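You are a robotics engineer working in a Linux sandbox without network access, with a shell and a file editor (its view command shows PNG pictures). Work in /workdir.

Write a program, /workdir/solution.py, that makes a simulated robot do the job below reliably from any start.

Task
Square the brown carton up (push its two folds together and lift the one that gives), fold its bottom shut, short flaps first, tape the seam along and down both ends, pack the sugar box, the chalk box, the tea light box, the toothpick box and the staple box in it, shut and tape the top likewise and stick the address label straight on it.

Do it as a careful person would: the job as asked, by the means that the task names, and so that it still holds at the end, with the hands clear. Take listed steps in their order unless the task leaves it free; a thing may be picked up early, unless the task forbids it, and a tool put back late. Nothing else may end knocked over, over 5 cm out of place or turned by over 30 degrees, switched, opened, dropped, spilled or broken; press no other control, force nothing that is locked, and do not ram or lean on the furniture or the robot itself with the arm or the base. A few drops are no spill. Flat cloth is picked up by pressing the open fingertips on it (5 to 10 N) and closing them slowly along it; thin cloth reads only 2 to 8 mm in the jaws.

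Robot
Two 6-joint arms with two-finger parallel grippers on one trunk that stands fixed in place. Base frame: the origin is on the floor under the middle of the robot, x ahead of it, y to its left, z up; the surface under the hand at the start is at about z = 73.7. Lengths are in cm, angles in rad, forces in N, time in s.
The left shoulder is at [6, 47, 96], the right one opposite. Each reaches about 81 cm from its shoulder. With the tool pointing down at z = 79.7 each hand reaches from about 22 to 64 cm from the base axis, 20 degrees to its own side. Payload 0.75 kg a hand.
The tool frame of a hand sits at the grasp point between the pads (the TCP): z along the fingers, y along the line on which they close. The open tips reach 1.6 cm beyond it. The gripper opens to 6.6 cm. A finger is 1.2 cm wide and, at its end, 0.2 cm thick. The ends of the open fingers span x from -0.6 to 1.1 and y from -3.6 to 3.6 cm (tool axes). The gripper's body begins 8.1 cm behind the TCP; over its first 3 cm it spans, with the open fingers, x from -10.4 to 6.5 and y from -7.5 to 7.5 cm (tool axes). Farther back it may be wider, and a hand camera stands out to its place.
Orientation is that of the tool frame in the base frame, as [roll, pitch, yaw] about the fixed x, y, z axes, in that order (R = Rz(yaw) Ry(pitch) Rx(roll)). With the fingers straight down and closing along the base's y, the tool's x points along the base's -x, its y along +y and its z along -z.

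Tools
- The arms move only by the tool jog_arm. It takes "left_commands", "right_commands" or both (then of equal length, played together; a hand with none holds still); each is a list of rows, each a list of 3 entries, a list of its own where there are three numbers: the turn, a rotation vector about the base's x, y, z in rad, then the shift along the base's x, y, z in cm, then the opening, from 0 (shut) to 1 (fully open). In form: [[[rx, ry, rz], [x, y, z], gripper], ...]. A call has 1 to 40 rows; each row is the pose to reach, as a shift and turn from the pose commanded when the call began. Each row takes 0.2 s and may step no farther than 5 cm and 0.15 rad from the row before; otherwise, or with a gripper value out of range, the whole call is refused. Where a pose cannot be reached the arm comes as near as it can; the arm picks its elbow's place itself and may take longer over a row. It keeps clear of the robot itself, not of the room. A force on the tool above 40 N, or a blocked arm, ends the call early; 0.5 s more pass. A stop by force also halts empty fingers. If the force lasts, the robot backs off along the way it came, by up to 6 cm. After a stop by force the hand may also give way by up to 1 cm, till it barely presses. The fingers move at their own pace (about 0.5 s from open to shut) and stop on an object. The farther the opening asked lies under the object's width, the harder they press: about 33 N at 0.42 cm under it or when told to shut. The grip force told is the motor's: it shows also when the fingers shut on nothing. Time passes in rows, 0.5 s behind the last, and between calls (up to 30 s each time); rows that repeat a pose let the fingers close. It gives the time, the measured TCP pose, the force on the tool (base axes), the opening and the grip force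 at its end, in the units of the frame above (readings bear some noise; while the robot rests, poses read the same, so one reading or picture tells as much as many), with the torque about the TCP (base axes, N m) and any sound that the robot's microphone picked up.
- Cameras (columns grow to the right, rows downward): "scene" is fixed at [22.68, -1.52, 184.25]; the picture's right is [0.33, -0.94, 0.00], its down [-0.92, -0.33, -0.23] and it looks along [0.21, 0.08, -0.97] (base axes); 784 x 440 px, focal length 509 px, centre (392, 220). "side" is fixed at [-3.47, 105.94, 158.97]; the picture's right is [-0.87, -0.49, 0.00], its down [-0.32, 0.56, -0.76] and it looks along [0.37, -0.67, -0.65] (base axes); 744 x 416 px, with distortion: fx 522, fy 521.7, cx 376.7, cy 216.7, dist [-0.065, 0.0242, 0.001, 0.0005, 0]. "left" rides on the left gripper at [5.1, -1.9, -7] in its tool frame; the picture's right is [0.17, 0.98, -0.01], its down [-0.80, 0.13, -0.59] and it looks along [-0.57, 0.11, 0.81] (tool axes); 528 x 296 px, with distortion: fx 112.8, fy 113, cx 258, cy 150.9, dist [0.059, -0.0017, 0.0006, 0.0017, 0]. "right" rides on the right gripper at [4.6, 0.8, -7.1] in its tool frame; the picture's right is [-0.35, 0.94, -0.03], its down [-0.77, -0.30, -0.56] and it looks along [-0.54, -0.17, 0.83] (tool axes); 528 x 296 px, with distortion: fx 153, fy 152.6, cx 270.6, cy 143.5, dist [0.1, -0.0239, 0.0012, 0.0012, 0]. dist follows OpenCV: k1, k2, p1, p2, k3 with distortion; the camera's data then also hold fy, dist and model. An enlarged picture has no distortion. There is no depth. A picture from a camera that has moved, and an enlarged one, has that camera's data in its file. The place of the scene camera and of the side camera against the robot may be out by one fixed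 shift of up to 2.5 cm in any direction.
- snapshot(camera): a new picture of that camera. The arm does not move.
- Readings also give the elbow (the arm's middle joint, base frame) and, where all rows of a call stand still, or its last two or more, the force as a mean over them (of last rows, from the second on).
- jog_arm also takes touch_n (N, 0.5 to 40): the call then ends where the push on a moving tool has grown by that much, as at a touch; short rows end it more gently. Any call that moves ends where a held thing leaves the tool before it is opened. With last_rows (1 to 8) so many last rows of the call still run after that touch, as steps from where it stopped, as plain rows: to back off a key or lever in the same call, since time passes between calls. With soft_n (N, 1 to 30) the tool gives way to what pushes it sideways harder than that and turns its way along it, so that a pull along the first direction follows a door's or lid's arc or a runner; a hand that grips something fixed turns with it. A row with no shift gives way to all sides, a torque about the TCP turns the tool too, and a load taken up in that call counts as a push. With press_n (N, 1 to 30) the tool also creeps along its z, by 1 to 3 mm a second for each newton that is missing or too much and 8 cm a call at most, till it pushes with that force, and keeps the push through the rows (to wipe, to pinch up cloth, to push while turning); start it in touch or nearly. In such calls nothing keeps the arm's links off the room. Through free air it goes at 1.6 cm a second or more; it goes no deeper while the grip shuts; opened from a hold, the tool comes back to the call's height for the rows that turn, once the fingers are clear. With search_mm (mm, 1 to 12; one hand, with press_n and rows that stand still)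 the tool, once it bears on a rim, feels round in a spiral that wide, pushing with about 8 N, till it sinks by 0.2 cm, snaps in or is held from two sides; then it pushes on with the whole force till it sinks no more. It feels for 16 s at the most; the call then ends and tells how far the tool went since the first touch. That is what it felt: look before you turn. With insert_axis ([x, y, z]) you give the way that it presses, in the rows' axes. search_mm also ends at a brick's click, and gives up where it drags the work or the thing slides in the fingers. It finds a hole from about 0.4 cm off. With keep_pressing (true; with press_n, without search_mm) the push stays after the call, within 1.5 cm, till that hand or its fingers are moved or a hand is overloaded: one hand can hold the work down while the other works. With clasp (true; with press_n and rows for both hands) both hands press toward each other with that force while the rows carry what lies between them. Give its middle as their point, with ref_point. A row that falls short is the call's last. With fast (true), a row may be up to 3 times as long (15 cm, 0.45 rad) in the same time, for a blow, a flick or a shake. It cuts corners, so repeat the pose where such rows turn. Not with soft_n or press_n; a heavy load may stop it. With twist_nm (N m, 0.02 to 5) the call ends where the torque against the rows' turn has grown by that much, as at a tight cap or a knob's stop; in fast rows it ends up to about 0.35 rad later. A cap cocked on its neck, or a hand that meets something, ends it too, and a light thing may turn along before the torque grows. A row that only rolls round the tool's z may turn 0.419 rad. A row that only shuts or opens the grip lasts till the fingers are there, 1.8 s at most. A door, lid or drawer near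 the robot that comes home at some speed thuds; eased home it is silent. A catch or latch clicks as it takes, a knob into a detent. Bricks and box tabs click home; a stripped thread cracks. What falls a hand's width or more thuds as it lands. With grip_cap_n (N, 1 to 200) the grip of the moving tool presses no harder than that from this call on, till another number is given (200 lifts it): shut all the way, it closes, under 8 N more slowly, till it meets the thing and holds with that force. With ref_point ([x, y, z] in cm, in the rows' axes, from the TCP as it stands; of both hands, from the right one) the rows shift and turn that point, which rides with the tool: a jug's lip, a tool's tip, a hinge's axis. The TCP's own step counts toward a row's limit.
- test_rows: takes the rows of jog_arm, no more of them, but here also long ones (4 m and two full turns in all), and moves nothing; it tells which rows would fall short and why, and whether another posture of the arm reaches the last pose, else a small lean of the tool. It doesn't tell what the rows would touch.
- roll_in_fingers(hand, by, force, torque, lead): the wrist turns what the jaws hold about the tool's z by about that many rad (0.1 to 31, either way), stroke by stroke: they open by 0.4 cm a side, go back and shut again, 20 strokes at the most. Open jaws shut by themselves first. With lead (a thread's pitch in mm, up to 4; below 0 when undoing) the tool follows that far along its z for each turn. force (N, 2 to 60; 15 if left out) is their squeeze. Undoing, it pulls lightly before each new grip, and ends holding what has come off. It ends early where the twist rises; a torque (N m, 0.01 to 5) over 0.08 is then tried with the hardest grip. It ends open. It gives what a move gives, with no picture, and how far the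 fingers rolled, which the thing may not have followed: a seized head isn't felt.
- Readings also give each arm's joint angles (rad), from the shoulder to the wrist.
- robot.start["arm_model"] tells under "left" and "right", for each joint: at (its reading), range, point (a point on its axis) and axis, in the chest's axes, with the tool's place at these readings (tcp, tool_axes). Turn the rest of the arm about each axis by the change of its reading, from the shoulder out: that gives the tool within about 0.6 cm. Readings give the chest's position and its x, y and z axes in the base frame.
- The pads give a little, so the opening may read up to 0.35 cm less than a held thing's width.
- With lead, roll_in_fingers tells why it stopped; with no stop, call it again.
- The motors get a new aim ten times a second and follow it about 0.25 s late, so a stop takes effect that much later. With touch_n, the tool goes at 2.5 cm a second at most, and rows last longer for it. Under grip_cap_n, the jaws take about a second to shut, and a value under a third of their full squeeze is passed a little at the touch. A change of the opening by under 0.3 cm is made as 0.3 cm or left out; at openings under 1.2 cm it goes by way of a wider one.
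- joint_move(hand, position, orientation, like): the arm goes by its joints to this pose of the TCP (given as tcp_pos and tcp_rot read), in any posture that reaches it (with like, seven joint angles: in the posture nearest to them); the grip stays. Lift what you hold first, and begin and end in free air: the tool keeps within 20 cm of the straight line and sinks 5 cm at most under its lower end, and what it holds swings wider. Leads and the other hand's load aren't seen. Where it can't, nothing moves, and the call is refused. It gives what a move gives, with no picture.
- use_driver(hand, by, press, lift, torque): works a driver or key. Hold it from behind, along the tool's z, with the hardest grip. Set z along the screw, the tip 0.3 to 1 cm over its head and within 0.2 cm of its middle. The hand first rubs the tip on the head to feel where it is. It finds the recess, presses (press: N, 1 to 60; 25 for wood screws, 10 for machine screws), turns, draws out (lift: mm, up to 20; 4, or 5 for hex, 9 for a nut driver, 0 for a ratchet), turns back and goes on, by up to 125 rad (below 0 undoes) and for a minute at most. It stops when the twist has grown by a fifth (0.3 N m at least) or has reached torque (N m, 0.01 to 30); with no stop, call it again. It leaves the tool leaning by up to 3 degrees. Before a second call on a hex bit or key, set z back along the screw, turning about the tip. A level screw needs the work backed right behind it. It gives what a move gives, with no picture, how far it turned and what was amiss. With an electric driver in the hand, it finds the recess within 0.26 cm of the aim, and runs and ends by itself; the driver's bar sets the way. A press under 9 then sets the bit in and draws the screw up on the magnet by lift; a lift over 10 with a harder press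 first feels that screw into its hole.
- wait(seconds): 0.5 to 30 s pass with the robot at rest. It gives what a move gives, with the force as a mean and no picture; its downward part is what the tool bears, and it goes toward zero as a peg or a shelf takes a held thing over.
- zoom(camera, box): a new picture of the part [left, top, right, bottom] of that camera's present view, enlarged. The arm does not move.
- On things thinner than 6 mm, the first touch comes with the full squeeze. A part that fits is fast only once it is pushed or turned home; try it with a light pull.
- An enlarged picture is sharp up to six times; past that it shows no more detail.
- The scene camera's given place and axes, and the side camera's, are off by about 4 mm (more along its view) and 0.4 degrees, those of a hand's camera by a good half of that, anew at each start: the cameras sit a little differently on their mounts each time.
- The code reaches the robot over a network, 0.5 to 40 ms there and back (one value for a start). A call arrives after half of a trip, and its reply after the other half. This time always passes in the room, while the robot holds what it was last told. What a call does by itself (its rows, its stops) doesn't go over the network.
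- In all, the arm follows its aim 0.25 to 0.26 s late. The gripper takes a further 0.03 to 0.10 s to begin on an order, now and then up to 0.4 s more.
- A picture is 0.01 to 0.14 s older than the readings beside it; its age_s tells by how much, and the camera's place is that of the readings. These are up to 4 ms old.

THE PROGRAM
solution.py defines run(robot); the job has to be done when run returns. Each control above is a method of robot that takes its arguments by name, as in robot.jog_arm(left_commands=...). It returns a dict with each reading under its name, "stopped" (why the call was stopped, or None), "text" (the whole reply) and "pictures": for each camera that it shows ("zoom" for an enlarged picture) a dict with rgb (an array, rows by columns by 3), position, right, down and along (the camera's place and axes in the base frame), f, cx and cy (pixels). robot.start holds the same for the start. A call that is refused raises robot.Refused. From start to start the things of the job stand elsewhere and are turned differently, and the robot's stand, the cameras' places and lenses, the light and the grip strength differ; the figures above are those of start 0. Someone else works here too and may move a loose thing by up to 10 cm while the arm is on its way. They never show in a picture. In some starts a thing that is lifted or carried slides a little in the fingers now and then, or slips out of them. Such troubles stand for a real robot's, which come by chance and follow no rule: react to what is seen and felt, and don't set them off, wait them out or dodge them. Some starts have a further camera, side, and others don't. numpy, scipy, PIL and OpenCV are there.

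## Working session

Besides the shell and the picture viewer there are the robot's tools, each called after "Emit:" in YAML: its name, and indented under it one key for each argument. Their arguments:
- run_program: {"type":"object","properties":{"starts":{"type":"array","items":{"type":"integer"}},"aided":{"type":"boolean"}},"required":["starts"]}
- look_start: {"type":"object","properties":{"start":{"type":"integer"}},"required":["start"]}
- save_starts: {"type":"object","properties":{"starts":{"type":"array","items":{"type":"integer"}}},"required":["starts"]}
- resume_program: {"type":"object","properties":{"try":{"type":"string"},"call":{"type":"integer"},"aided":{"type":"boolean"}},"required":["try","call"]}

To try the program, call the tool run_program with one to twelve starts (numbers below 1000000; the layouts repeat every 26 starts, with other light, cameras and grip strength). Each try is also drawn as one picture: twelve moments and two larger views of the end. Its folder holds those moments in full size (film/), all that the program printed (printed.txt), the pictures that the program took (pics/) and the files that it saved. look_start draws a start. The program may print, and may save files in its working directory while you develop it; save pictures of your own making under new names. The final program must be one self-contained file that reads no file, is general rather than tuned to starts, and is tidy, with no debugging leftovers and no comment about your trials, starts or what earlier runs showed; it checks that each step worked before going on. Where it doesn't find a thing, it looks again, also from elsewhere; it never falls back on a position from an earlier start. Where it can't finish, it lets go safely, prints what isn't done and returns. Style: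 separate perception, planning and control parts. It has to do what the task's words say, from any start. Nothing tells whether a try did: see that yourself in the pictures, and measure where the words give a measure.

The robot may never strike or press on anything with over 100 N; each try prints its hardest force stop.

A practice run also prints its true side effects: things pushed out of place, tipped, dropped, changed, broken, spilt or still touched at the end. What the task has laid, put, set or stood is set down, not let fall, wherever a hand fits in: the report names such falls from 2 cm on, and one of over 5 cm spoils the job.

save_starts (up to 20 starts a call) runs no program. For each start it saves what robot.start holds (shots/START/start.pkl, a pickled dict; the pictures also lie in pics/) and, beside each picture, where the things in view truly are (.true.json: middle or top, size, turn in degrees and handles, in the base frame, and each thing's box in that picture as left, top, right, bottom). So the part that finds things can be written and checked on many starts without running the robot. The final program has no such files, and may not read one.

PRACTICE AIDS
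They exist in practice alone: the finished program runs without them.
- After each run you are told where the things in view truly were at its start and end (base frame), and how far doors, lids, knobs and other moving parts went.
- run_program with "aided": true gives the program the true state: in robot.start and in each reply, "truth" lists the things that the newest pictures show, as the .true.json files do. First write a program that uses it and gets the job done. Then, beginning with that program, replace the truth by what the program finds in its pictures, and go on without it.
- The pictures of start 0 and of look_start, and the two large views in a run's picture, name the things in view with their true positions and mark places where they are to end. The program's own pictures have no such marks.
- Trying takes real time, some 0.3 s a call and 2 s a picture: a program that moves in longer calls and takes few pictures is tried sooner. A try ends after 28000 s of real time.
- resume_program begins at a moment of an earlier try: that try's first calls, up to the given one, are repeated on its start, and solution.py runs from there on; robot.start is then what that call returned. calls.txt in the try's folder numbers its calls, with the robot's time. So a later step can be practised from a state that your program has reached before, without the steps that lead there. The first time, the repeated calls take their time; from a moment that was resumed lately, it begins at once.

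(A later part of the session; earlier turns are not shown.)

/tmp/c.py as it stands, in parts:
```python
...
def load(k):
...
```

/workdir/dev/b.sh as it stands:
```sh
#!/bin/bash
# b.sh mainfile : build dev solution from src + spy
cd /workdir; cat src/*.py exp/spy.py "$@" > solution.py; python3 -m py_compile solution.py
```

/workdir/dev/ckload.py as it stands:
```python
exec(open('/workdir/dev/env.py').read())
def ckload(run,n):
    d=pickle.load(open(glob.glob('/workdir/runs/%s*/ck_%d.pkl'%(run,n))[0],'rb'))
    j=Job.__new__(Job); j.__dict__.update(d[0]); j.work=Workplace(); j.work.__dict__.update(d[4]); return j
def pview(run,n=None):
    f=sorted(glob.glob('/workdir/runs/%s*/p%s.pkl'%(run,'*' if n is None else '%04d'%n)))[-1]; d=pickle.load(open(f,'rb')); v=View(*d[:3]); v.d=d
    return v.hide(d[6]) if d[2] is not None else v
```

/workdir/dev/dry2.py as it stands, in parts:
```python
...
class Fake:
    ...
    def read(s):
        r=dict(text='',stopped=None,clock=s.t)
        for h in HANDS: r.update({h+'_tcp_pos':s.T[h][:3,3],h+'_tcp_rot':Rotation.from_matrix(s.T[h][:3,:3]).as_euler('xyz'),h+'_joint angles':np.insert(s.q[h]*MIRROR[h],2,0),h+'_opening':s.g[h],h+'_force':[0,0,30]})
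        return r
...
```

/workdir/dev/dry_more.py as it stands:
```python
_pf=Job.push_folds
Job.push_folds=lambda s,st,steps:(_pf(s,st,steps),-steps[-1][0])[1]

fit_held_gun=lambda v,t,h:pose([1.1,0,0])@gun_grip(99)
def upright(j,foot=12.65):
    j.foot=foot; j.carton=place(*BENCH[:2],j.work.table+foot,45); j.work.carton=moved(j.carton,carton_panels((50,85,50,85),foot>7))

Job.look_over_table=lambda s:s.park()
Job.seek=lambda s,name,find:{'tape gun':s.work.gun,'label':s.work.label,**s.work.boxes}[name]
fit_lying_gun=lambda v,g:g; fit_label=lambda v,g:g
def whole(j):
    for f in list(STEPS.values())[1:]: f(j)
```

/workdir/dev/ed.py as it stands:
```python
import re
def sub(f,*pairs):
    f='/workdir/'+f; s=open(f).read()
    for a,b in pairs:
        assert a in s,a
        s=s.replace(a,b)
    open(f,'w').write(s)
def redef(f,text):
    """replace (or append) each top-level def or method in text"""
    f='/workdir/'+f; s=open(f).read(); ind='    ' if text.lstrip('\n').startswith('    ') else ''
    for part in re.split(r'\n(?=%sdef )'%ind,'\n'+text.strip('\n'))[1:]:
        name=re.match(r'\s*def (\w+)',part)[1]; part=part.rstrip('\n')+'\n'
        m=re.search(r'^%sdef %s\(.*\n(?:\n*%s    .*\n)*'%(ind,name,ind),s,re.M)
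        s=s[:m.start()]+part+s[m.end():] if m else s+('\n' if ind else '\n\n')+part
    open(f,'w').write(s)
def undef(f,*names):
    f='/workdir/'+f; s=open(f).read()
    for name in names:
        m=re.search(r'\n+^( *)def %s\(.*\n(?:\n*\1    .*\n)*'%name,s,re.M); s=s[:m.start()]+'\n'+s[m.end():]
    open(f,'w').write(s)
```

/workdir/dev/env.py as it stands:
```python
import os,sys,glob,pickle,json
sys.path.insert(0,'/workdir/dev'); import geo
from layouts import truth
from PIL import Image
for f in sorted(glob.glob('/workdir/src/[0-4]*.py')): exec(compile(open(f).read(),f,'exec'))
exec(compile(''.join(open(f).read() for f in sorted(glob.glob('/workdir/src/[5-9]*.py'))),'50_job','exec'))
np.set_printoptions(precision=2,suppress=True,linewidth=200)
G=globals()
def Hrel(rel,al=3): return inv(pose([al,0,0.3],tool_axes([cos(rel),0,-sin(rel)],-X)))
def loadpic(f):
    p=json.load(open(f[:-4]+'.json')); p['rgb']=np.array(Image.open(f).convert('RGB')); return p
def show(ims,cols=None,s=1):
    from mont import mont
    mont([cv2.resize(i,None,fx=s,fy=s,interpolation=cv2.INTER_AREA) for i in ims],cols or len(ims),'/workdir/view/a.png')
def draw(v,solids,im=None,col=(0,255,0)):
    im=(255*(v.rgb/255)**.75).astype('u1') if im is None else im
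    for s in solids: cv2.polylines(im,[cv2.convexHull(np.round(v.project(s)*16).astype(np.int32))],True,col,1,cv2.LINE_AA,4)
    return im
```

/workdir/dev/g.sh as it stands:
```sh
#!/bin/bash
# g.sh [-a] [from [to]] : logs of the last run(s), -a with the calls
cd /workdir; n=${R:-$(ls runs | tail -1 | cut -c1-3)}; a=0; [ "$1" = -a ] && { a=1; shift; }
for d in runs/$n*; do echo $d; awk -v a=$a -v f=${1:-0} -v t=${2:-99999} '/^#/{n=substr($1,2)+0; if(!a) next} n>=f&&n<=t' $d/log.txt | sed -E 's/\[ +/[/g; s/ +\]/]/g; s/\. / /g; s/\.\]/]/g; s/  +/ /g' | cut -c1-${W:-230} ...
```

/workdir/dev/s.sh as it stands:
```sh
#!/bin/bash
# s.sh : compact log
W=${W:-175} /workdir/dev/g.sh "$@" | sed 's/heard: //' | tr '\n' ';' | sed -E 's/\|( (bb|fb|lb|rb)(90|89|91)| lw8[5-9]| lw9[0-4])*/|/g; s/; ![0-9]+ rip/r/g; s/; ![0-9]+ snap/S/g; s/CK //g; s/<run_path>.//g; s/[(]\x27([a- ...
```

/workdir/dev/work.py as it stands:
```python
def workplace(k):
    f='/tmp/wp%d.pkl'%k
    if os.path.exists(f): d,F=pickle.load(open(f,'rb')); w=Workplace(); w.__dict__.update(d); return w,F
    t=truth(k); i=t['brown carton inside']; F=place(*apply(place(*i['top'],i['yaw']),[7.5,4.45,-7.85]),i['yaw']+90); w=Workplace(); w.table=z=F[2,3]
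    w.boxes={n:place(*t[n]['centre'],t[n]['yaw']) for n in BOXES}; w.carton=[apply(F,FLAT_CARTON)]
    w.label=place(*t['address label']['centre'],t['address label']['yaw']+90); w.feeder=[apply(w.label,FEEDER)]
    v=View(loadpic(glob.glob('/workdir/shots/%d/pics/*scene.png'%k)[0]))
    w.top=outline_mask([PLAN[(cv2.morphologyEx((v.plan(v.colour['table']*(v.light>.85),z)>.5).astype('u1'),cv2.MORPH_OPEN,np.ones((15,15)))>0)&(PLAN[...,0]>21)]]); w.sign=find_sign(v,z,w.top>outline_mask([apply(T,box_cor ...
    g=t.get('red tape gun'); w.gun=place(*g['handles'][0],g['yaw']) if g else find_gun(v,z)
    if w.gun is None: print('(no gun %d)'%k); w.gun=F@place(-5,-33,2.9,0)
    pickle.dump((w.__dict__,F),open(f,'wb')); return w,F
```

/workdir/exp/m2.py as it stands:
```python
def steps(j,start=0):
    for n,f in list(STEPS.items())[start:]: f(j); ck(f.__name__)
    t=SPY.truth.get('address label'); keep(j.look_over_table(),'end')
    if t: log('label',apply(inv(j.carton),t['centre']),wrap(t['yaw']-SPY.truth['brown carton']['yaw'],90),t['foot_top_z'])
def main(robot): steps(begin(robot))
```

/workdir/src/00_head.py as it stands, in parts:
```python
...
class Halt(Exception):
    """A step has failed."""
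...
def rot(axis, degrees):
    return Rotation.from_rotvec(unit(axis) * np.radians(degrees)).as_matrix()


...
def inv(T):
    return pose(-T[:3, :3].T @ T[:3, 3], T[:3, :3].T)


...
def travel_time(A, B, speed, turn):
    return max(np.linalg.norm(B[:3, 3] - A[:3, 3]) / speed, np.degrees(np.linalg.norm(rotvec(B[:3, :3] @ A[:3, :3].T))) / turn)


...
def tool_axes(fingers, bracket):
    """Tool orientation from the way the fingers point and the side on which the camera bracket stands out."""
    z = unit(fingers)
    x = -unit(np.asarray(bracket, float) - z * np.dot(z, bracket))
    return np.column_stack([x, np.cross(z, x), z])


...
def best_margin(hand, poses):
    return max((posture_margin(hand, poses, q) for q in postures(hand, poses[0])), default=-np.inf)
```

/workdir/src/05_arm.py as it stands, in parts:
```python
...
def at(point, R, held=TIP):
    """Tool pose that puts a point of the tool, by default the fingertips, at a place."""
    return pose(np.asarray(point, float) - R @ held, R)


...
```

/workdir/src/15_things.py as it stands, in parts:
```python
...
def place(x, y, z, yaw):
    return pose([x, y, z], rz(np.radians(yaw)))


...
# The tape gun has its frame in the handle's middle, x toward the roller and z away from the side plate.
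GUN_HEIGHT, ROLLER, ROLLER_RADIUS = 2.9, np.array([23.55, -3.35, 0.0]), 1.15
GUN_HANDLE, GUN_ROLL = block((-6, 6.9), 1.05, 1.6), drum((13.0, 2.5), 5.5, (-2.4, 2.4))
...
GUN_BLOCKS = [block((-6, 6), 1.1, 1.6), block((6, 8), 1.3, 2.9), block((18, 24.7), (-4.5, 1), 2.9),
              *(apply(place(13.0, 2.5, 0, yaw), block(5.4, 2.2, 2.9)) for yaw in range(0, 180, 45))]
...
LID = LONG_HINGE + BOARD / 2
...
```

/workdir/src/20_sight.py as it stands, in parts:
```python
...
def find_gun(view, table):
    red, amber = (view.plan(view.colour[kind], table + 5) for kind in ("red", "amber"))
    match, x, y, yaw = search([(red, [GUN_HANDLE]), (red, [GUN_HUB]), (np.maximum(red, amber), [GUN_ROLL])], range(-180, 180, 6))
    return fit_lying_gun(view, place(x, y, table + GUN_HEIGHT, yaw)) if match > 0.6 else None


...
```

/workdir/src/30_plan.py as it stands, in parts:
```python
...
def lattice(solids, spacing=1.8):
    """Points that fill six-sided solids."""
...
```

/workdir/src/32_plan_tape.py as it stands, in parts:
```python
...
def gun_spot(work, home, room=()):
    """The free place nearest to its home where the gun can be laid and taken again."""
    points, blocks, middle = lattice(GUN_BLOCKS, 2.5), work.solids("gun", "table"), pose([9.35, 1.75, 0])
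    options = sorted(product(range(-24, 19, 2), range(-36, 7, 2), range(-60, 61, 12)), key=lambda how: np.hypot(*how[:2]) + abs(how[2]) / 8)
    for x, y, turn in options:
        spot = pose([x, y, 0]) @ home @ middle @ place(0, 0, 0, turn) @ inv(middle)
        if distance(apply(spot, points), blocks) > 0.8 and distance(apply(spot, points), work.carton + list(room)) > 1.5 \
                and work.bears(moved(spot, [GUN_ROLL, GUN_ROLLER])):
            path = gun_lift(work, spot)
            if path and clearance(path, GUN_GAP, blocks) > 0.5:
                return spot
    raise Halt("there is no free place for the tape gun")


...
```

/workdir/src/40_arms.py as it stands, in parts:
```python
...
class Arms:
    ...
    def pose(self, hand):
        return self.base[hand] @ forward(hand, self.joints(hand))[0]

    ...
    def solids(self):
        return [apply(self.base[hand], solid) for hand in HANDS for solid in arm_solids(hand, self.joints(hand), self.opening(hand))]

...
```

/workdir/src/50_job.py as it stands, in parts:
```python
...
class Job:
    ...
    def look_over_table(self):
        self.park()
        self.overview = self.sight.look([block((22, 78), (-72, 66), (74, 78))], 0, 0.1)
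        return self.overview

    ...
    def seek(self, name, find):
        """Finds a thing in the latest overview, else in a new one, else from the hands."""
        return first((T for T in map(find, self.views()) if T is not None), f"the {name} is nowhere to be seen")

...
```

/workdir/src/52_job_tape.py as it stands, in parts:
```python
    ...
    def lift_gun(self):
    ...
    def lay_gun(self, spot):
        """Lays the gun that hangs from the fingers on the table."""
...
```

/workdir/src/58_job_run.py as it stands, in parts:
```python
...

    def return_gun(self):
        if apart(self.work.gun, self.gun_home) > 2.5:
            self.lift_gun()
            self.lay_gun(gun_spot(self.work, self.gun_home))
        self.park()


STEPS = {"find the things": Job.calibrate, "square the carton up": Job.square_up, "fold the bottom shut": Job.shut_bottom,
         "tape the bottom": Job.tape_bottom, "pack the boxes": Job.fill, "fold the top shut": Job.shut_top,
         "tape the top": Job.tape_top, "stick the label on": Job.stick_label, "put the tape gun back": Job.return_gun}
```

```bash
cd /workdir && python3 - <<'E'
exec(open('dev/ed.py').read())
redef('src/32_plan_tape.py','''
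def seam_hold(carton, up):
    """The open left hand with a fingertip on each long flap, near the seam's end."""
    def held(yaw, up):
        return carton @ at([0, 7.5, LID + up], rot(Z, yaw) @ tool_axes([0, -1, -1], -Z), [-0.6, 0, 1.6])

    return held(max((-22, -26, -30, -14, -6), key=lambda yaw: min(0.06, best_margin("left", [held(yaw, z) for z in (12, 5, 0)]))), up)
''')
E
python3 dev/dry2.py 'whole(j);print(j.gun_home[:3,3],heading(j.gun_home[:3,0]),[distance(lattice(moved(j.gun_home,GUN_BLOCKS)),b) for b in (j.work.carton,j.work.feeder,j.work.sign)],gun_lift(j.work,j.gun_home) is None)' 10 4 | cut -c1-300 | sed 's/np.float64//g'; python3 - <<'E'
exec(open('/workdir/dev/env.py').read())
for z in (78.7,80.4,86.5):
  for yaw in (35,40,45,52,59):
    C=place(36,3,z,yaw); print(z,yaw,[round(float(best_margin('left',[C@at([0,7.5,LID+u],rot(Z,a)@tool_axes([0,-1,-1],-Z),[-.6,0,1.6]) for u in (12,5,0)])),2) for a in (-30,-22,-14,-6)],end=';')
  print()
E
```

```text
[ 50.91 -21.46  77.45] -4.544850620057586 [(13.141066025625094), (7.763016511384134), (10.658680697789562)] False
10 463 calls 1148s
[ 37.94 -26.86  77.05] -27.980814527337287 [(19.210041854261313), (10.36857497272724), (18.09230079218457)] False
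4 442 calls 1073s
78.7 35 [0.39, 0.27, 0.14, 0.0];78.7 40 [0.3, 0.18, 0.04, -0.07];78.7 45 [0.22, 0.08, -0.06, 0.02];78.7 52 [0.08, -0.06, 0.03, 0.17];78.7 59 [-0.05, 0.03, 0.17, 0.29];
80.4 35 [0.4, 0.27, 0.14, 0.02];80.4 40 [0.3, 0.18, 0.05, -0.04];80.4 45 [0.21, 0.08, -0.01, 0.04];80.4 52 [0.08, -0.02, 0.04, 0.16];80.4 59 [-0.02, 0.04, 0.16, 0.29];
86.5 35 [0.47, 0.33, 0.19, 0.06];86.5 40 [0.36, 0.22, 0.09, -0.06];86.5 45 [0.26, 0.13, -0.01, 0.08];86.5 52 [0.13, -0.02, 0.08, 0.21];86.5 59 [-0.02, 0.09, 0.21, 0.35];
```

```bash
cd /workdir && python3 - <<'E'
exec(open('dev/ed.py').read())
redef('src/58_job_run.py','''
    def return_gun(self):
        """Lays the gun back where it was at the start, unless it lies there."""
        for _ in range(3):
            self.look_over_table()
            self.work.gun = self.seek("tape gun", lambda view: find_gun(view, self.work.table))
            if travel_time(self.work.gun @ GUN_MIDDLE, self.gun_home @ GUN_MIDDLE, 3, 12) < 1:
                return
            self.lift_gun()
            self.lay_gun(gun_spot(self.work, self.gun_home))
        raise Halt("the tape gun is not back in its place")
''')
sub('src/32_plan_tape.py',('''points, blocks, middle = lattice(GUN_BLOCKS, 2.5), work.solids("gun", "table"), pose([9.35, 1.75, 0])''','''points, blocks = lattice(GUN_BLOCKS, 2.5), work.solids("gun", "table")'''),("home @ middle @ place(0, 0, 0, turn) @ inv(middle)","home @ GUN_MIDDLE @ place(0, 0, 0, turn) @ inv(GUN_MIDDLE)"))
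sub('src/15_things.py',("GUN_HEIGHT, ROLLER, ROLLER_RADIUS = 2.9, ","GUN_HEIGHT, GUN_MIDDLE, ROLLER, ROLLER_RADIUS = 2.9, pose([9.35, 1.75, 0]), "))
E
dev/b.sh exp/m2.py
```

```text
(no output)
```

Emit:
run_program:
  starts: [8,21,3,10,19]
  aided: true

```text
start 8: the program ran to its end; ended at 1127 s after 544 calls; force stops 0; side effects: branch carton front top is still touched; tape gun is still touched; picture: runs/108_start8/film.png
truly, at the start (base frame, cm): brown carton middle [35.6, 12.9, 73.4], turned -95.0 degrees; sugar box middle [36.2, 35.0, 75.0], turned 71.0 degrees; brown carton inside top [31.1, 13.2, 81.0], turned -95.0 degrees; chalk box middle [64.1, 14.6, 74.3], turned -6.0 degrees; tea light box middle [54.4, 24.1, 74.9], turned -22.0 degrees; toothpick box middle [67.4, 27.3, 74.9], turned 80.0 degrees; staple box middle [48.9, 48.4, 74.5], turned 83.0 degrees; address label middle [35.0, -40.8, 80.7], turned -79.0 degrees; brown carton back bottom flap middle [25.5, -1.4, 74.3], turned to 0.0 degrees (shut 90.0, open 0.0); brown carton back wall middle [34.4, -2.1, 74.3], turned to 178.0 degrees (shut 90.0, open 0.0); brown carton front bottom flap middle [26.7, 13.6, 73.4], turned to 0.0 degrees (shut 90.0, open 0.0); brown carton back top flap middle [43.3, -2.8, 74.3], turned to 0.0 degrees (shut 90.0, open 0.0); brown carton left bottom flap middle [27.3, 16.5, 74.0], turned to 0.0 degrees (shut 90.0, open 0.0); brown carton left wall middle [35.8, 15.9, 74.0], turned to 2.0 degrees (shut 90.0, open 0.0); brown carton front top flap middle [44.4, 12.2, 73.4], turned to 0.0 degrees (shut 90.0, open 0.0); brown carton left top flap middle [44.3, 15.2, 74.0], turned to 0.0 degrees (shut 90.0, open 0.0)
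truly, at the end (base frame, cm): brown carton middle [52.5, -7.9, 78.4], turned -51.0 degrees; sugar box middle [46.4, -12.9, 75.3], turned 39.0 degrees; brown carton inside top [46.5, -12.7, 74.0], turned -51.0 degrees; chalk box middle [45.8, -13.8, 78.2], turned -141.0 degrees; tea light box middle [50.5, -17.9, 75.6], turned -129.0 degrees; toothpick box middle [40.6, -7.5, 75.6], turned 41.0 degrees; staple box middle [48.1, -11.7, 80.6], turned -139.0 degrees; address label middle [35.0, -40.8, 80.7], turned -79.0 degrees; brown carton front top flap middle [49.5, -10.3, 83.5], turned to 90.3 degrees (shut 90.0, open 0.0); brown carton left top flap middle [42.4, -7.5, 83.1], turned to 90.0 degrees (shut 90.0, open 0.0); red tape gun middle [32.2, 8.2, 86.0], turned -54.0 degrees; brown carton back top flap middle [43.8, -15.6, 83.5], turned to 90.3 degrees (shut 90.0, open 0.0); brown carton left wall middle [39.9, -4.7, 78.4], turned to 87.8 degrees (shut 90.0, open 0.0); brown carton right top flap middle [50.9, -18.4, 83.1], turned to 90.0 degrees (shut 90.0, open 0.0); brown carton front bottom flap middle [49.5, -10.3, 73.4], turned to 90.0 degrees (shut 90.0, open 0.0); brown carton left bottom flap middle [42.4, -7.5, 73.7], turned to 89.7 degrees (shut 90.0, open 0.0)
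truly, parts that move: brown carton back bottom flap turns from 90 (shut) to 0 (open) degrees: 0 at the start, -0.9 to 90.3 on the way, 90 at the end; brown carton back wall turns from 90 (shut) to 0 (open) degrees: 178 at the start, 45 to 178 on the way, 92.2 at the end; brown carton front bottom flap turns from 90 (shut) to 0 (open) degrees: 0 at the start, -1.3 to 90.3 on the way, 90 at the end; brown carton back top flap turns from 90 (shut) to 0 (open) degrees: 0 at the start, -90.6 to 90.3 on the way, 90.3 at the end; brown carton left bottom flap turns from 90 (shut) to 0 (open) degrees: 0 at the start, -13.5 to 142.2 on the way, 89.7 at the end; brown carton left wall turns from 90 (shut) to 0 (open) degrees: 2 at the start, 2 to 135 on the way, 87.8 at the end; brown carton front top flap turns from 90 (shut) to 0 (open) degrees: 0 at the start, -12.3 to 90.3 on the way, 90.3 at the end; brown carton left top flap turns from 90 (shut) to 0 (open) degrees: 0 at the start, -11.8 to 132.2 on the way, 90 at the end

start 21: the program ran to its end; ended at 235 s after 113 calls; force stops 0; side effects: chalks is still touched; picture: runs/108_start21/film.png
truly, at the start (base frame, cm): sugar box middle [49.1, 11.1, 75.7], turned 82.0 degrees; brown carton inside top [45.0, -10.9, 81.7], turned -111.0 degrees; chalk box middle [58.6, 3.4, 75.0], turned -129.0 degrees; tea light box middle [44.2, 25.7, 75.6], turned 10.0 degrees; toothpick box middle [32.6, -6.5, 75.6], turned 31.0 degrees; staple box middle [53.4, 20.5, 75.2], turned -2.0 degrees; address label middle [36.5, -62.9, 81.4], turned -123.0 degrees; brown carton back bottom flap middle [35.4, -23.3, 75.0], turned to 0.0 degrees (shut 90.0, open 0.0); brown carton back wall middle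 [43.7, -26.5, 75.0], turned to 178.0 degrees (shut 90.0, open 0.0); brown carton left bottom flap middle [42.3, -6.6, 74.7], turned to 0.0 degrees (shut 90.0, open 0.0); brown carton front bottom flap middle [40.8, -9.3, 74.0], turned to 0.0 degrees (shut 90.0, open 0.0); brown carton left wall middle [50.2, -9.7, 74.7], turned to 2.0 degrees (shut 90.0, open 0.0); brown carton back top flap middle [51.9, -29.7, 75.0], turned to 0.0 degrees (shut 90.0, open 0.0); red tape gun middle [38.6, -46.0, 76.8], turned 31.0 degrees; brown carton front top flap middle [57.4, -15.7, 74.0], turned to 0.0 degrees (shut 90.0, open 0.0); brown carton left top flap middle [58.1, -12.8, 74.7], turned to 0.0 degrees (shut 90.0, open 0.0)
truly, at the end (base frame, cm): sugar box middle [53.6, 32.5, 75.7], turned 133.0 degrees; brown carton inside top [45.0, -10.9, 81.7], turned -111.0 degrees; chalk box middle [58.1, 3.7, 75.0], turned -126.0 degrees; tea light box middle [44.2, 25.7, 75.6], turned 10.0 degrees; toothpick box middle [37.6, 35.1, 75.6], turned -111.0 degrees; staple box middle [53.4, 20.5, 75.2], turned -2.0 degrees; address label middle [36.5, -62.9, 81.4], turned -123.0 degrees; brown carton left top flap middle [58.1, -12.8, 74.7], turned to 0.0 degrees (shut 90.0, open 0.0); brown carton left wall middle [50.2, -9.7, 74.7], turned to 2.0 degrees (shut 90.0, open 0.0); brown carton front top flap middle [57.4, -15.7, 74.0], turned to 0.0 degrees (shut 90.0, open 0.0); brown carton left bottom flap middle [42.3, -6.6, 74.7], turned to 0.0 degrees (shut 90.0, open 0.0); brown carton front bottom flap middle [40.8, -9.3, 74.0], turned to 0.0 degrees (shut 90.0, open 0.0); leaflet middle [71.0, -23.8, 87.1], turned -103.0 degrees; brown carton back top flap middle [51.9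, -29.7, 75.0], turned to 0.0 degrees (shut 90.0, open 0.0); brown carton back wall middle [43.7, -26.5, 75.0], turned to 178.0 degrees (shut 90.0, open 0.0); brown carton back bottom flap middle [35.4, -23.3, 75.0], turned to 0.0 degrees (shut 90.0, open 0.0)
truly, parts that move: brown carton back bottom flap turns from 90 (shut) to 0 (open) degrees: 0 at the start, 0 to 0 on the way, 0 at the end; brown carton back wall turns from 90 (shut) to 0 (open) degrees: 178 at the start, 178 to 178 on the way, 178 at the end; brown carton left bottom flap turns from 90 (shut) to 0 (open) degrees: 0 at the start, 0 to 0 on the way, 0 at the end; brown carton front bottom flap turns from 90 (shut) to 0 (open) degrees: 0 at the start, 0 to 0 on the way, 0 at the end; brown carton left wall turns from 90 (shut) to 0 (open) degrees: 2 at the start, 2 to 2 on the way, 2 at the end; brown carton back top flap turns from 90 (shut) to 0 (open) degrees: 0 at the start, 0 to 0 on the way, 0 at the end; brown carton front top flap turns from 90 (shut) to 0 (open) degrees: 0 at the start, 0 to 0 on the way, 0 at the end; brown carton left top flap turns from 90 (shut) to 0 (open) degrees: 0 at the start, 0 to 0 on the way, 0 at the end

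start 3: the program ran to its end; ended at 227 s after 122 calls; force stops 0; side effects: none; picture: runs/108_start3/film.png
truly, at the start (base frame, cm): brown carton middle [39.0, 9.3, 74.0], turned -56.0 degrees; sugar box middle [34.4, 45.6, 75.7], turned -15.0 degrees; brown carton inside top [35.3, 6.8, 81.7], turned -56.0 degrees; chalk box middle [34.4, 27.1, 75.0], turned -79.0 degrees; tea light box middle [50.9, 36.8, 75.6], turned -113.0 degrees; toothpick box middle [47.9, 48.5, 75.6], turned -28.0 degrees; staple box middle [62.4, 36.9, 75.2], turned -117.0 degrees; address label middle [58.9, -36.9, 81.4], turned -78.0 degrees; brown carton front bottom flap middle [31.6, 4.4, 74.0], turned to 0.0 degrees (shut 90.0, open 0.0); brown carton back bottom flap middle [40.0, -8.1, 75.0], turned to 0.0 degrees (shut 90.0, open 0.0); brown carton left bottom flap middle [30.3, 7.1, 74.7], turned to 0.0 degrees (shut 90.0, open 0.0); brown carton back wall middle [47.4, -3.1, 75.0], turned to 178.0 degrees (shut 90.0, open 0.0); brown carton left wall middle [37.3, 11.8, 74.7], turned to 2.0 degrees (shut 90.0, open 0.0); brown carton front top flap middle [46.4, 14.3, 74.0], turned to 0.0 degrees (shut 90.0, open 0.0); brown carton back top flap middle [54.7, 1.9, 75.0], turned to 0.0 degrees (shut 90.0, open 0.0); brown carton left top flap middle [44.3, 16.6, 74.7], turned to 0.0 degrees (shut 90.0, open 0.0)
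truly, at the end (base frame, cm): brown carton middle [42.4, 4.0, 74.0], turned -57.0 degrees; sugar box middle [34.4, 45.6, 75.7], turned -15.0 degrees; brown carton inside top [38.7, 1.6, 81.7], turned -57.0 degrees; chalk box middle [37.5, 30.5, 75.0], turned -57.0 degrees; tea light box middle [50.9, 36.8, 75.6], turned -113.0 degrees; toothpick box middle [47.9, 48.5, 75.6], turned -28.0 degrees; staple box middle [62.4, 36.9, 75.2], turned -117.0 degrees; address label middle [58.9, -36.9, 81.4], turned -78.0 degrees; brown carton back wall middle [50.6, -8.5, 75.0], turned to 178.0 degrees (shut 90.0, open 0.0); brown carton left wall middle [40.7, 6.6, 74.7], turned to 2.0 degrees (shut 90.0, open 0.0); brown carton left top flap middle [47.8, 11.2, 74.7], turned to 0.0 degrees (shut 90.0, open 0.0); brown carton front top flap middle [49.8, 8.9, 74.0], turned to 0.0 degrees (shut 90.0, open 0.0); brown carton back bottom flap middle [43.2, -13.4, 75.0], turned to 0.0 degrees (shut 90.0, open 0.0); brown carton back top flap middle [58.1, -3.6, 75.0], turned to 0.0 degrees (shut 90.0, open 0.0); brown carton left bottom flap middle [33.6, 1.9, 74.7], turned to 0.0 degrees (shut 90.0, open 0.0); brown carton front bottom flap middle [35.0, -0.8, 74.0], turned to 0.0 degrees (shut 90.0, open 0.0)
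truly, parts that move: brown carton front bottom flap turns from 90 (shut) to 0 (open) degrees: 0 at the start, 0 to 0 on the way, 0 at the end; brown carton back bottom flap turns from 90 (shut) to 0 (open) degrees: 0 at the start, 0 to 0 on the way, 0 at the end; brown carton left bottom flap turns from 90 (shut) to 0 (open) degrees: 0 at the start, 0 to 0 on the way, 0 at the end; brown carton back wall turns from 90 (shut) to 0 (open) degrees: 178 at the start, 175.4 to 178 on the way, 178 at the end; brown carton left wall turns from 90 (shut) to 0 (open) degrees: 2 at the start, 2 to 4.6 on the way, 2 at the end; brown carton front top flap turns from 90 (shut) to 0 (open) degrees: 0 at the start, 0 to 0 on the way, 0 at the end; brown carton back top flap turns from 90 (shut) to 0 (open) degrees: 0 at the start, 0 to 0 on the way, 0 at the end; brown carton left top flap turns from 90 (shut) to 0 (open) degrees: 0 at the start, 0 to 0 on the way, 0 at the end

start 10: the program ran to its end; ended at 209 s after 120 calls; force stops 0; side effects: none; picture: runs/108_start10/film.png
truly, at the start (base frame, cm): sugar box middle [36.9, 30.0, 76.4], turned -107.0 degrees; brown carton inside top [43.5, 12.5, 82.4], turned -78.0 degrees; chalk box middle [58.0, 42.5, 75.7], turned -176.0 degrees; tea light box middle [46.8, 38.6, 76.3], turned -143.0 degrees; toothpick box middle [67.6, 36.5, 76.3], turned -102.0 degrees; staple box middle [66.6, 16.0, 75.9], turned 57.0 degrees; address label middle [47.5, -38.3, 82.1], turned -78.0 degrees; brown carton back bottom flap middle [42.3, -3.0, 75.7], turned to 0.0 degrees (shut 90.0, open 0.0); brown carton left bottom flap middle [38.9, 14.7, 75.4], turned to 0.0 degrees (shut 90.0, open 0.0);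 brown carton left wall middle [47.2, 16.4, 75.4], turned to 2.0 degrees (shut 90.0, open 0.0); brown carton front bottom flap middle [39.2, 11.6, 74.8], turned to 0.0 degrees (shut 90.0, open 0.0); brown carton back wall middle [51.0, -1.2, 75.7], turned to 178.0 degrees (shut 90.0, open 0.0); brown carton left top flap middle [55.5, 18.2, 75.4], turned to 0.0 degrees (shut 90.0, open 0.0); brown carton front top flap middle [56.5, 15.3, 74.8], turned to 0.0 degrees (shut 90.0, open 0.0); brown carton back top flap middle [59.7, 0.7, 75.7], turned to 0.0 degrees (shut 90.0, open 0.0)
truly, at the end (base frame, cm): brown carton middle [48.6, 9.8, 74.8], turned -77.0 degrees; sugar box middle [34.9, 38.6, 76.4], turned 74.0 degrees; brown carton inside top [44.2, 8.8, 82.4], turned -77.0 degrees; chalk box middle [58.0, 42.5, 75.7], turned -176.0 degrees; tea light box middle [47.0, 42.3, 76.3], turned 113.0 degrees; toothpick box middle [67.6, 36.5, 76.3], turned -102.0 degrees; staple box middle [66.6, 16.0, 75.9], turned 57.0 degrees; address label middle [47.5, -38.3, 82.1], turned -78.0 degrees; brown carton back wall middle [51.9, -4.8, 75.7], turned to 178.0 degrees (shut 90.0, open 0.0); brown carton back bottom flap middle [43.3, -6.8, 75.7], turned to 0.0 degrees (shut 90.0, open 0.0); brown carton left wall middle [47.9, 12.8, 75.4], turned to 2.0 degrees (shut 90.0, open 0.0); brown carton back top flap middle [60.6, -2.8, 75.7], turned to 0.0 degrees (shut 90.0, open 0.0); brown carton front bottom flap middle [39.9, 7.8, 74.8], turned to 0.0 degrees (shut 90.0, open 0.0); brown carton front top flap middle [57.2, 11.8, 74.8], turned to 0.0 degrees (shut 90.0, open 0.0); brown carton left bottom flap middle [39.6, 10.9, 75.4], turned to 0.0 degrees (shut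 90.0, open 0.0); brown carton left top flap middle [56.2, 14.7, 75.4], turned to 0.0 degrees (shut 90.0, open 0.0)
truly, parts that move: brown carton back bottom flap turns from 90 (shut) to 0 (open) degrees: 0 at the start, 0 to 0 on the way, 0 at the end; brown carton left bottom flap turns from 90 (shut) to 0 (open) degrees: 0 at the start, 0 to 0 on the way, 0 at the end; brown carton left wall turns from 90 (shut) to 0 (open) degrees: 2 at the start, 2 to 2 on the way, 2 at the end; brown carton front bottom flap turns from 90 (shut) to 0 (open) degrees: 0 at the start, 0 to 0 on the way, 0 at the end; brown carton back wall turns from 90 (shut) to 0 (open) degrees: 178 at the start, 178 to 178 on the way, 178 at the end; brown carton left top flap turns from 90 (shut) to 0 (open) degrees: 0 at the start, 0 to 0 on the way, 0 at the end; brown carton front top flap turns from 90 (shut) to 0 (open) degrees: 0 at the start, 0 to 0 on the way, 0 at the end; brown carton back top flap turns from 90 (shut) to 0 (open) degrees: 0 at the start, 0 to 0 on the way, 0 at the end

start 19: the program ran to its end; ended at 210 s after 117 calls; force stops 0; side effects: none; picture: runs/108_start19/film.png
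truly, at the start (base frame, cm): brown carton middle [40.2, 15.2, 75.0], turned -78.0 degrees; sugar box middle [34.8, 46.0, 76.6], turned 119.0 degrees; brown carton inside top [35.8, 14.2, 82.7], turned -78.0 degrees; chalk box middle [47.5, 35.4, 75.9], turned 5.0 degrees; tea light box middle [24.8, 46.2, 76.5], turned -142.0 degrees; toothpick box middle [22.1, 31.8, 76.5], turned -83.0 degrees; staple box middle [36.4, 29.0, 76.1], turned -114.0 degrees; address label middle [49.9, -34.1, 82.3], turned -86.0 degrees; brown carton back bottom flap middle [34.7, -1.3, 75.9], turned to 0.0 degrees (shut 90.0, open 0.0); brown carton front bottom flap middle [31.5, 13.3, 75.0], turned to 0.0 degrees (shut 90.0, open 0.0); brown carton left bottom flap middle [31.2, 16.3, 75.6], turned to 0.0 degrees (shut 90.0, open 0.0); brown carton back wall middle [43.4, 0.5, 75.9], turned to 178.0 degrees (shut 90.0, open 0.0); brown carton left wall middle [39.5, 18.1, 75.6], turned to 2.0 degrees (shut 90.0, open 0.0); brown carton back top flap middle [52.0, 2.4, 75.9], turned to 0.0 degrees (shut 90.0, open 0.0); brown carton front top flap middle [48.9, 17.1, 75.0], turned to 0.0 degrees (shut 90.0, open 0.0); brown carton left top flap middle [47.9, 19.9, 75.6], turned to 0.0 degrees (shut 90.0, open 0.0)
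truly, at the end (base frame, cm): brown carton middle [41.0, 10.1, 75.0], turned -72.0 degrees; sugar box middle [34.8, 46.0, 76.6], turned 119.0 degrees; brown carton inside top [36.8, 8.8, 82.7], turned -72.0 degrees; chalk box middle [47.5, 35.4, 75.9], turned 5.0 degrees; tea light box middle [24.8, 46.2, 76.5], turned -142.0 degrees; toothpick box middle [22.1, 31.8, 76.5], turned -83.0 degrees; staple box middle [45.2, 44.7, 76.1], turned 87.0 degrees; address label middle [49.9, -34.1, 82.3], turned -86.0 degrees; brown carton back wall middle [45.6, -4.2, 75.9], turned to 178.0 degrees (shut 90.0, open 0.0); brown carton back bottom flap middle [37.1, -6.9, 75.9], turned to -0.0 degrees (shut 90.0, open 0.0); brown carton left wall middle [40.1, 13.0, 75.6], turned to 2.0 degrees (shut 90.0, open 0.0); brown carton front bottom flap middle [32.6, 7.4, 75.0], turned to 0.0 degrees (shut 90.0, open 0.0); brown carton front top flap middle [49.5, 12.8, 75.0], turned to 0.0 degrees (shut 90.0, open 0.0); brown carton left bottom flap middle [32.0, 10.4, 75.6], turned to 0.0 degrees (shut 90.0, open 0.0); brown carton left top flap middle [48.2, 15.6, 75.6], turned to 0.0 degrees (shut 90.0, open 0.0); brown carton back top flap middle [54.1, -1.5, 75.9], turned to 0.0 degrees (shut 90.0, open 0.0)
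truly, parts that move: brown carton back bottom flap turns from 90 (shut) to 0 (open) degrees: 0 at the start, 0 to 0 on the way, -0 at the end; brown carton front bottom flap turns from 90 (shut) to 0 (open) degrees: 0 at the start, 0 to 0 on the way, 0 at the end; brown carton left bottom flap turns from 90 (shut) to 0 (open) degrees: 0 at the start, 0 to 0 on the way, 0 at the end; brown carton back wall turns from 90 (shut) to 0 (open) degrees: 178 at the start, 174.4 to 178 on the way, 178 at the end; brown carton left wall turns from 90 (shut) to 0 (open) degrees: 2 at the start, 2 to 5.6 on the way, 2 at the end; brown carton back top flap turns from 90 (shut) to 0 (open) degrees: 0 at the start, 0 to 0 on the way, 0 at the end; brown carton front top flap turns from 90 (shut) to 0 (open) degrees: 0 at the start, 0 to 0 on the way, 0 at the end; brown carton left top flap turns from 90 (shut) to 0 (open) degrees: 0 at the start, 0 to 0 on the way, 0 at the end
```

```bash
cd /workdir; W=260 dev/s.sh
```

```text
runs/108_start10;calibrate 65;w 32.0;w 30.0;FAIL [steps square_up check] Halt: the carton did not open
runs/108_start19;calibrate 68;w 36.0; !91 stopped in row 1 (right hand): the arm was blocked; the commanded pose is now the measured;w 31.9;FAIL [steps square_up check] Halt: the carton did not open
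runs/108_start21;calibrate 64; !88 stopped in row 4 (left hand): the held thing left the tool; the commanded pose is now the ;SLID#103 toothpick box [-0.7 0.3 0.2]; !112 left hand out of reach, approached as far as the arm can: row 7 (row 7: the arm can't take that pose from this posture; short by 0.7 cm and 0.017 rad) [-0.69, 1.05, 1.11, -2.13, -0.04, 2.15] [-1.44, -0.21, 1.75, -0.0, 1.61, 0.14];FAIL [steps square_up open_carton touch_folds make_room set_box_aside go] FellShort: an arm fell short of its pose
runs/108_start3;calibrate 65;w 36.0; !95 stopped in row 6 (right hand): the arm was blocked; the commanded pose is now the measured;w 31.4;FAIL [steps square_up check] Halt: the carton did not open
runs/108_start8;calibrate 67;w 35.8;w 33.9; fit#109 [0.2 -2.3] -1 [2] | ;square_up 109;shut_bottom 155rrrrrrrrrrr; held#219 [3.9 0 0.7] rel112 G[4.4 -0.1 0.4] rel113 tw0 ca0rrrS;tape_bottom 237;MOVED#293 tea light box [54.4 24.1 74.9] [47 21.9 74.9]; fit#346 [-0.1 -2] -1 [2 -2 -1 5 0] err -0.2 0.3 -0 | ;fill 438;shut_top 474rrrrrrrrrrr;FAIL [steps tape_top tape_seam tape_second_half stick check] Halt: the tape did not stick;
```

```bash
cd /workdir && for k in 10 19 3; do n=$(grep -B1 -m1 '^w ' runs/108_start$k/log.txt | head -1 | cut -d' ' -f1 | tr -d '#'); R=108_start$k dev/g.sh -a $((n-7)) $((n+2)) | sed -E 's/ o [0-9.]+//g; s/ l \[[^]]*\]/ l/; s/\| lw2 C/C/; s/ -[0-9]+ 0$//' | cut -c1-135; done
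```

```text
runs/108_start10
#87 l e [-0.1 0 -0] F [-1 0 2] r [53.5 -8.3 75.7] e [-0.4 0.2 -0.2] F [-4 -2 2] C[47.9 13.5 74.8]
#88 l e [-0.2 -0 -0.1] F [-2 0 2] r [53.6 -8.3 75.7] e [-0.3 0.1 0.1] F [-3 -2 4] C[47.9 13.5 74.8]
#89 l e [-0.2 0 0.1] F [-5 4 8] r [53.7 -8.3 75.7] e [-0.2 0.2 0.5] F [-2 -2 8] C[47.9 13.5 74.8]
#90 l e [-0.2 0 -0.1] F [-1 0 4] r [53.4 -8.4 75.8] e [-0.5 -0 -0.4] F [0 2 -4] C[47.9 13.5 74.8]
#91 l e [-0.2 -0 -0.3] F [5 0 -3] r [53.8 -8.3 77.4] e [-0.1 0.1 0.4] F [3 4 -2] C[47.9 13.5 74.8]
#92 l e [-0.1 -0 -0.1] F [2 0 -4] C[47.9 13.5 74.8]
#93 l e [0.1 0.1 0] F [3 -1 -2] r [52.8 -7.1 77.4] e [0.1 -0 0.4] F [-4 -3 0] C[48 13 74.8]
#94 l e [-0.3 -0.6 0] F [-2 1 -1] r [51.1 -5.2 77.5] e [-1.6 1.8 0] F [2 1 -2] C[48.1 12.4 74.8]
w 32.0
#95 l e [-2.1 -4.3 0.5] F [-2 0 -2] r [45.5 1.1 79.4] e [-7.2 8.1 1.2] F [4 4 -3] C[48 11.5 74.8]
#96 l e [-2 -4.3 0.5] F [-2 1 -2] r [46 0.7 80.9] e [-6.7 7.5 0.8] F [0 0 -3] C[48 11.5 74.8]
runs/108_start19
#82 l e [-0.1 0 0.3] F [-7 7 13] r [43 -7.5 75.5] e [-0.1 0.1 0.1] F [0 1 3] C[40.2 15.2 75]
#83 r [43 -7.5 75.5] e [-0 0.2 0.5] F [-1 0 10] C[40.2 15.2 75]
#84 l e [-0 -0 0.1] F [0 1 -1] r [43 -7.6 76] e [-0.1 0 -0] F [4 4 -2] C[40.2 15.2 75]
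#85 l e [-0.1 0 -0] F [2 -1 -4] r [43.1 -7.5 76.5] e [0 0.1 0] F [5 5 -4] C[40.2 15.2 75]
#86 l e [-0.1 0.1 -0.1] F [2 0 -3] C[40.2 15.2 75]
#87 l e [-0.1 0 -0.1] F [2 -1 -3] C[40.2 15.2 75]
#88 l e [0.3 0.7 -0] F [-1 5 0] r [42.4 -6.9 76.6] e [0.8 -0.6 0.1] F [4 -1 -1] C[40 15 75]
#89 l e [-0.1 0 0] F [-2 5 -1] r [42.2 -7 76.6] e [-0.1 -0.1 0] F [-2 -8 -2] C[39.8 14.9 75]
w 36.0
#90 l e [-0.3 -0.1 0] F [-4 18 0] r [42.4 -6.8 77.5] e [0.1 0.1 0.1] F [5 -19 -4] | lw6 C[39.8 14.9 75]
#91 l e [-0.3 0.1 -0.1] F [0 1 2] r [42.4 -6.8 77.5] e [0.1 -0.2 -1.7] F [2 2 0] C[39.8 15 75]
 !91 stopped in row 1 (right hand): the arm was blocked; the commanded pose is now the measured
runs/108_start3
#87 l e [0 -0 0.6] F [-16 16 26] C[39 9.3 74]
#88 l e [0 -0.1 0.4] F [-2 2 2] r [51.1 -9.6 75.8] e [-0.4 -0.1 -0.2] F [1 1 -4] C[39 9.3 74]
#89 l e [0 -0 0.2] F [1 0 -2] r [51.1 -9.6 75.9] e [-0.4 -0.1 -0.3] F [1 2 -3] C[39 9.3 74]
#90 l e [-0 -0 0.1] F [2 -2 -3] r [51.1 -9.6 76.2] e [-0.4 -0.1 -0.2] F [3 0 -4] C[39 9.3 74]
#91 l e [-0 -0 -0] F [2 -1 -3] C[39 9.3 74]
#92 l e [0.1 -0.1 0] F [3 -1 -5] C[39 9.3 74]
#93 l e [-0.2 0.3 -0] F [-6 6 8] r [51 -9.2 76] e [0.6 -0.9 -0.4] F [1 -2 -2] C[39.3 9 74]
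#94 l e [0.1 -0 0] F [0 -1 1] r [50.9 -9.2 75.8] e [-0 -0 -0.2] F [12 3 3] C[39.3 8.9 74]
w 36.0
#95 l e [-0.1 0.1 0] F [0 2 1] r [50.6 -9.2 76.6] e [-0.4 -0 -0.2] F [-6 -4 0] | lw5 C[39.2 9 74.1]
 !95 stopped in row 6 (right hand): the arm was blocked; the commanded pose is now the measured
#96 | lw5 C[39.2 9 74.1]
```

```bash
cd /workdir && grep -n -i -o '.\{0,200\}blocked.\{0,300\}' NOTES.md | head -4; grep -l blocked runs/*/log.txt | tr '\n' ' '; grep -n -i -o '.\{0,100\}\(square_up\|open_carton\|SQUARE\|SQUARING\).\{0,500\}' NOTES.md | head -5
```

```text
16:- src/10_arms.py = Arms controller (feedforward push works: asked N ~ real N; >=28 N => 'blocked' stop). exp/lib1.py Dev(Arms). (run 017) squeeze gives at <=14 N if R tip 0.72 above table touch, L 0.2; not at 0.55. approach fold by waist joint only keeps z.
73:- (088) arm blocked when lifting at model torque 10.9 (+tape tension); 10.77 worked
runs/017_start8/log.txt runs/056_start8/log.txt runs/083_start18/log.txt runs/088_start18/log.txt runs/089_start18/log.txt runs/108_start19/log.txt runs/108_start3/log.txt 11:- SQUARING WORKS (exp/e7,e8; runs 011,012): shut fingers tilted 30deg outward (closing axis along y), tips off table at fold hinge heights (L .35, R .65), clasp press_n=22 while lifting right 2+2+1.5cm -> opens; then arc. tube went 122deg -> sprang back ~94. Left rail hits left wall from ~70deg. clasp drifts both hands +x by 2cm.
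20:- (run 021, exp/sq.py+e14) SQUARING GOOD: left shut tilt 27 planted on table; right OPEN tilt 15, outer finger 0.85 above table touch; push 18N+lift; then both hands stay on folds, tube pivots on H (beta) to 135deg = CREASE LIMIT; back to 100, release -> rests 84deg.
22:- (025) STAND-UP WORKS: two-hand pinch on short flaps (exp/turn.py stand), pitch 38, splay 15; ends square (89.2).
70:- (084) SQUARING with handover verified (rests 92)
```

```bash
cd /workdir && for r in 017 056 083; do grep -B3 -m1 blocked runs/$r*/log.txt | sed -E 's/\[ +/[/g; s/  +/ /g; s/\|.*//' | cut -c1-150; done
```

```text
 == bw=173.6 lw=6.3 rw=6.3 ([35.9, 12.6, 73.5], -95.0, 0) 
#38 l [36.1 22.8 73.8] e [0.69 -0.18 0.23] 2.8 F [2 2 1] o 0.0
#38 r [31.8 -12.2 75.1] e [-0. -0.08 -1.22] 2.6 F [0 -2 0] o 0.0
 stopped in row 3 (left hand): the arm was blocked; the commanded pose is now the measured []
 gun [1.7 0.4 1.2] rel 101 twist 0 rollerK [1.8 11.9 -0.3] lean 85 side 1 yaw 5
CK down 156
#157 r [15.1 25.3 91.6] e [0.36 -0.16 -6.91] 4.7 F [0 -2 -2] o 2.18
 stopped in row 8 (right hand): the arm was blocked; the commanded pose is now the measured []
#114 l [48.5 24.2 73.9] e [0.8 2.3 -0.3] F [-3 13 0] o 0.0 r [42.2 -6.1 86.7] e [0.8 -1.2 -0.3] F [4 -5 1] o 6.6 
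#115 l [49. 22.4 73.9] e [2.3 4.3 -0.3] F [-5 21 3] o 0.0 r [43.3 -7. 90.1] e [1.8 -2.4 0.1] F [1 -12 7] o 6.6 
#116 l [49.5 22.4 73.9] e [3.7 8.1 -0.4] F [1 -2 0] o 0.0 r [44. -7.1 90.8] e [2.3 -3.6 -0.1] F [2 1 1] o 6.6 
 !116 stopped in row 4 (left hand): the arm was blocked (hand on something outside); the command
```

```bash
cd /workdir && R=108_start8 W=200 dev/g.sh -a 533 545 | sed 's/|.*//'; python3 - <<'E'
exec(open('dev/ckload.py').read())
v=pview('108_start8'); g=v.d[4].get('red tape gun'); print(g); print(v.d[7]['right'])
d=pickle.load(open('runs/108_start8/ck_474.pkl','rb')); print(np.degrees(d[1]['zero']['right']),d[1]['base']['right'][:3,3],d[4]['table'])
E
ls runs/108_start8/film | tail -3
```

```text
runs/108_start8
#533 r [42.7 -4.6 103.5] e [0.6 -0.5 1.2] F [1 -3 11] o 2.2 
 !533 heard: rip
#534 l [47.7 -3.8 86.5] e [-0 0.2 0.2] F [2 -3 -3] o 0.0 
#535 l [52.8 -5.2 87.6] e [0.2 0 0.3] F [-8 5 1] o 0.0 
#536 r [29.9 12.9 87.5] e [0.1 0 -0.1] F [0 -2 -2] o 2.2 
 !536 heard: rip
#537 l [46.9 -9.4 84.5] e [-0.2 -0.1 0.2] F [-1 1 2] o 0.0 
#538 l [46.9 -9.4 84.2] e [-0.3 -0.1 -0.2] F [-3 1 11] o 0.0 
#539 l [46.9 -9.5 84.2] e [-0.3 -0.1 0] F [-6 6 15] o 0.0 
#541 r [29.3 13.8 87.2] e [0.1 -0.1 -0.4] F [-2 -6 -2] o 2.2 
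#542 r [30.8 12.9 86.8] e [1.5 -0.7 -0.8] F [-1 4 -4] o 2.2 
 !542 heard: rip
#543 r [30.7 12.9 85.7] e [1.2 -0.6 -0.4] F [-2 -1 -2] o 2.2 
#544 r [30.6 12.8 84.1] e [1.1 -0.6 -0.3] F [-2 -1 -1] o 2.2 
FAIL [('steps', 2176), ('tape_top', 2038), ('tape_seam', 1909), ('tape_second_half', 1810), ('stick', 1829), ('check', 1346)] <run_path>.Halt: the tape did not stick
{'name': 'red tape gun', 'centre': [31.4, 8.3, 89.3], 'size': [30.7, 12.5, 5.8], 'yaw': -54.0, 'tilt': 74, 'foot_top_z': [80.9, 97.6], 'handles': [[25.4, 15.6, 88.6]]}
[[ 0.74 -0.28  0.61 28.71]
 [-0.65 -0.09  0.75 11.9 ]
 [-0.16 -0.95 -0.25 87.95]
 [ 0.    0.    0.    1.  ]]
[-0.51  0.25  0.06  2.52  0.15 -2.22] [1.   0.3  0.05] 73.21050092897958
09_831s.png
10_987s.png
11_1127s.png
```

```bash
cd /workdir && R=108_start8 W=200 dev/g.sh -a 280 350 | sed -E 's/\|.*//; s/ e \[[^]]*\]//; s/ F \[[^]]*\]//' | grep -v ' 76\.\|\[9\.\|\[10' | tr '\n' ' ' | cut -c1-1500; echo; R=108_start21 W=200 dev/g.sh -a 85 90 | sed -E 's/\|.*//' | cut -c1-100
```

```text
runs/108_start8 #281 l [71.2 26.4 80.6] o 3.0  #282 l [71.9 26.9 80.1] o 3.0  #283 l [64.8 28.6 82.1] o 3.0  #292 l [60.9 28.8 81] o 6.5  MOVED#293 tea light box [54.4 24.1 74.9] [47 21.9 74.9] #293 l [61 29.2 80.5] o 6.5  #295 l [60.7 29.8 74.3] o 6.5  #296 l [60.7 29.8 74] o 4.7  #297 l [60.8 29.8 78.9] o 4.7  #298 l [33.8 -0.1 95.7] o 4.7  #299 l [34.8 -0.8 84.8] o 4.7  #300 l [34.9 -1 84.8] o 4.7  #301 l [34.9 -1 84.8] o 4.7  #302 l [34.7 -0.7 84.3] o 4.7  #303 l [33.6 1.5 75.4] o 4.7  #304 l [33.6 1.6 75.3] o 6.2  #305 l [34 1.3 79.3] o 6.2  #306 l [36.5 -1.4 79.2] o 0.0  #307 l [35.1 -0 75.5] o 0.0  #308 l [35.1 -0.1 75.6] o 2.2  #309 l [35.1 0 75.5] o 4.4  #310 l [35.1 -0.1 75.6] o 6.6  #312 l [33.6 0.2 95.3] o 6.6  #321 l [47.1 21.6 80.9] o 6.6  #322 l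 [47.2 22.1 80.5] o 6.6  #324 l [47.1 22.6 74.2] o 6.6  #325 l [47.1 22.6 74.2] o 4.1  #326 l [47.2 22.6 78.8] o 4.1  #327 l [33.4 0.3 95.3] o 4.1  #328 l [34.3 -0.4 84.6] o 4.1  #329 l [36.4 -1.3 75.9] o 4.1  #330 l [36.3 -1.3 75.7] o 5.6  #331 l [36.1 -0.9 79.5] o 5.6  #332 l [33.6 1.8 79.6] o 0.0  #338 l [33.7 0.5 95.7] o 6.6   fit#346 [-0.1 -2] -1 [2 -2 -1 5 0] err -0.2 0.3 -0  #347 l [37 41.2 80.7] o 6.6  #348 l [37 40.9 80.4] o 6.6  #349 l [37.3 40.9 80.7] o 6.6  

runs/108_start21
#85 l [32.8 -6.1 75.1] e [0.1 0.3 -0] F [-5 9 1] o 6.6 
#86 l [33 -6.3 75.1] e [0.2 0 0] F [0 0 5] o 4.8 
#87 l [32.9 -6.1 79.8] e [0.2 0.2 0.2] F [3 -3 -3] o 4.8 
#88 l [32.2 -5 88.4] e [-4.8 -40 8.8] F [2 -4 0] o 1.6 
 !88 stopped in row 4 (left hand): the held thing left the tool; the commanded pose is now the 
#89 
#90 l [10 76 105.9] e [0 -0 -0.1] F [0 6 2] o 0.0 
```

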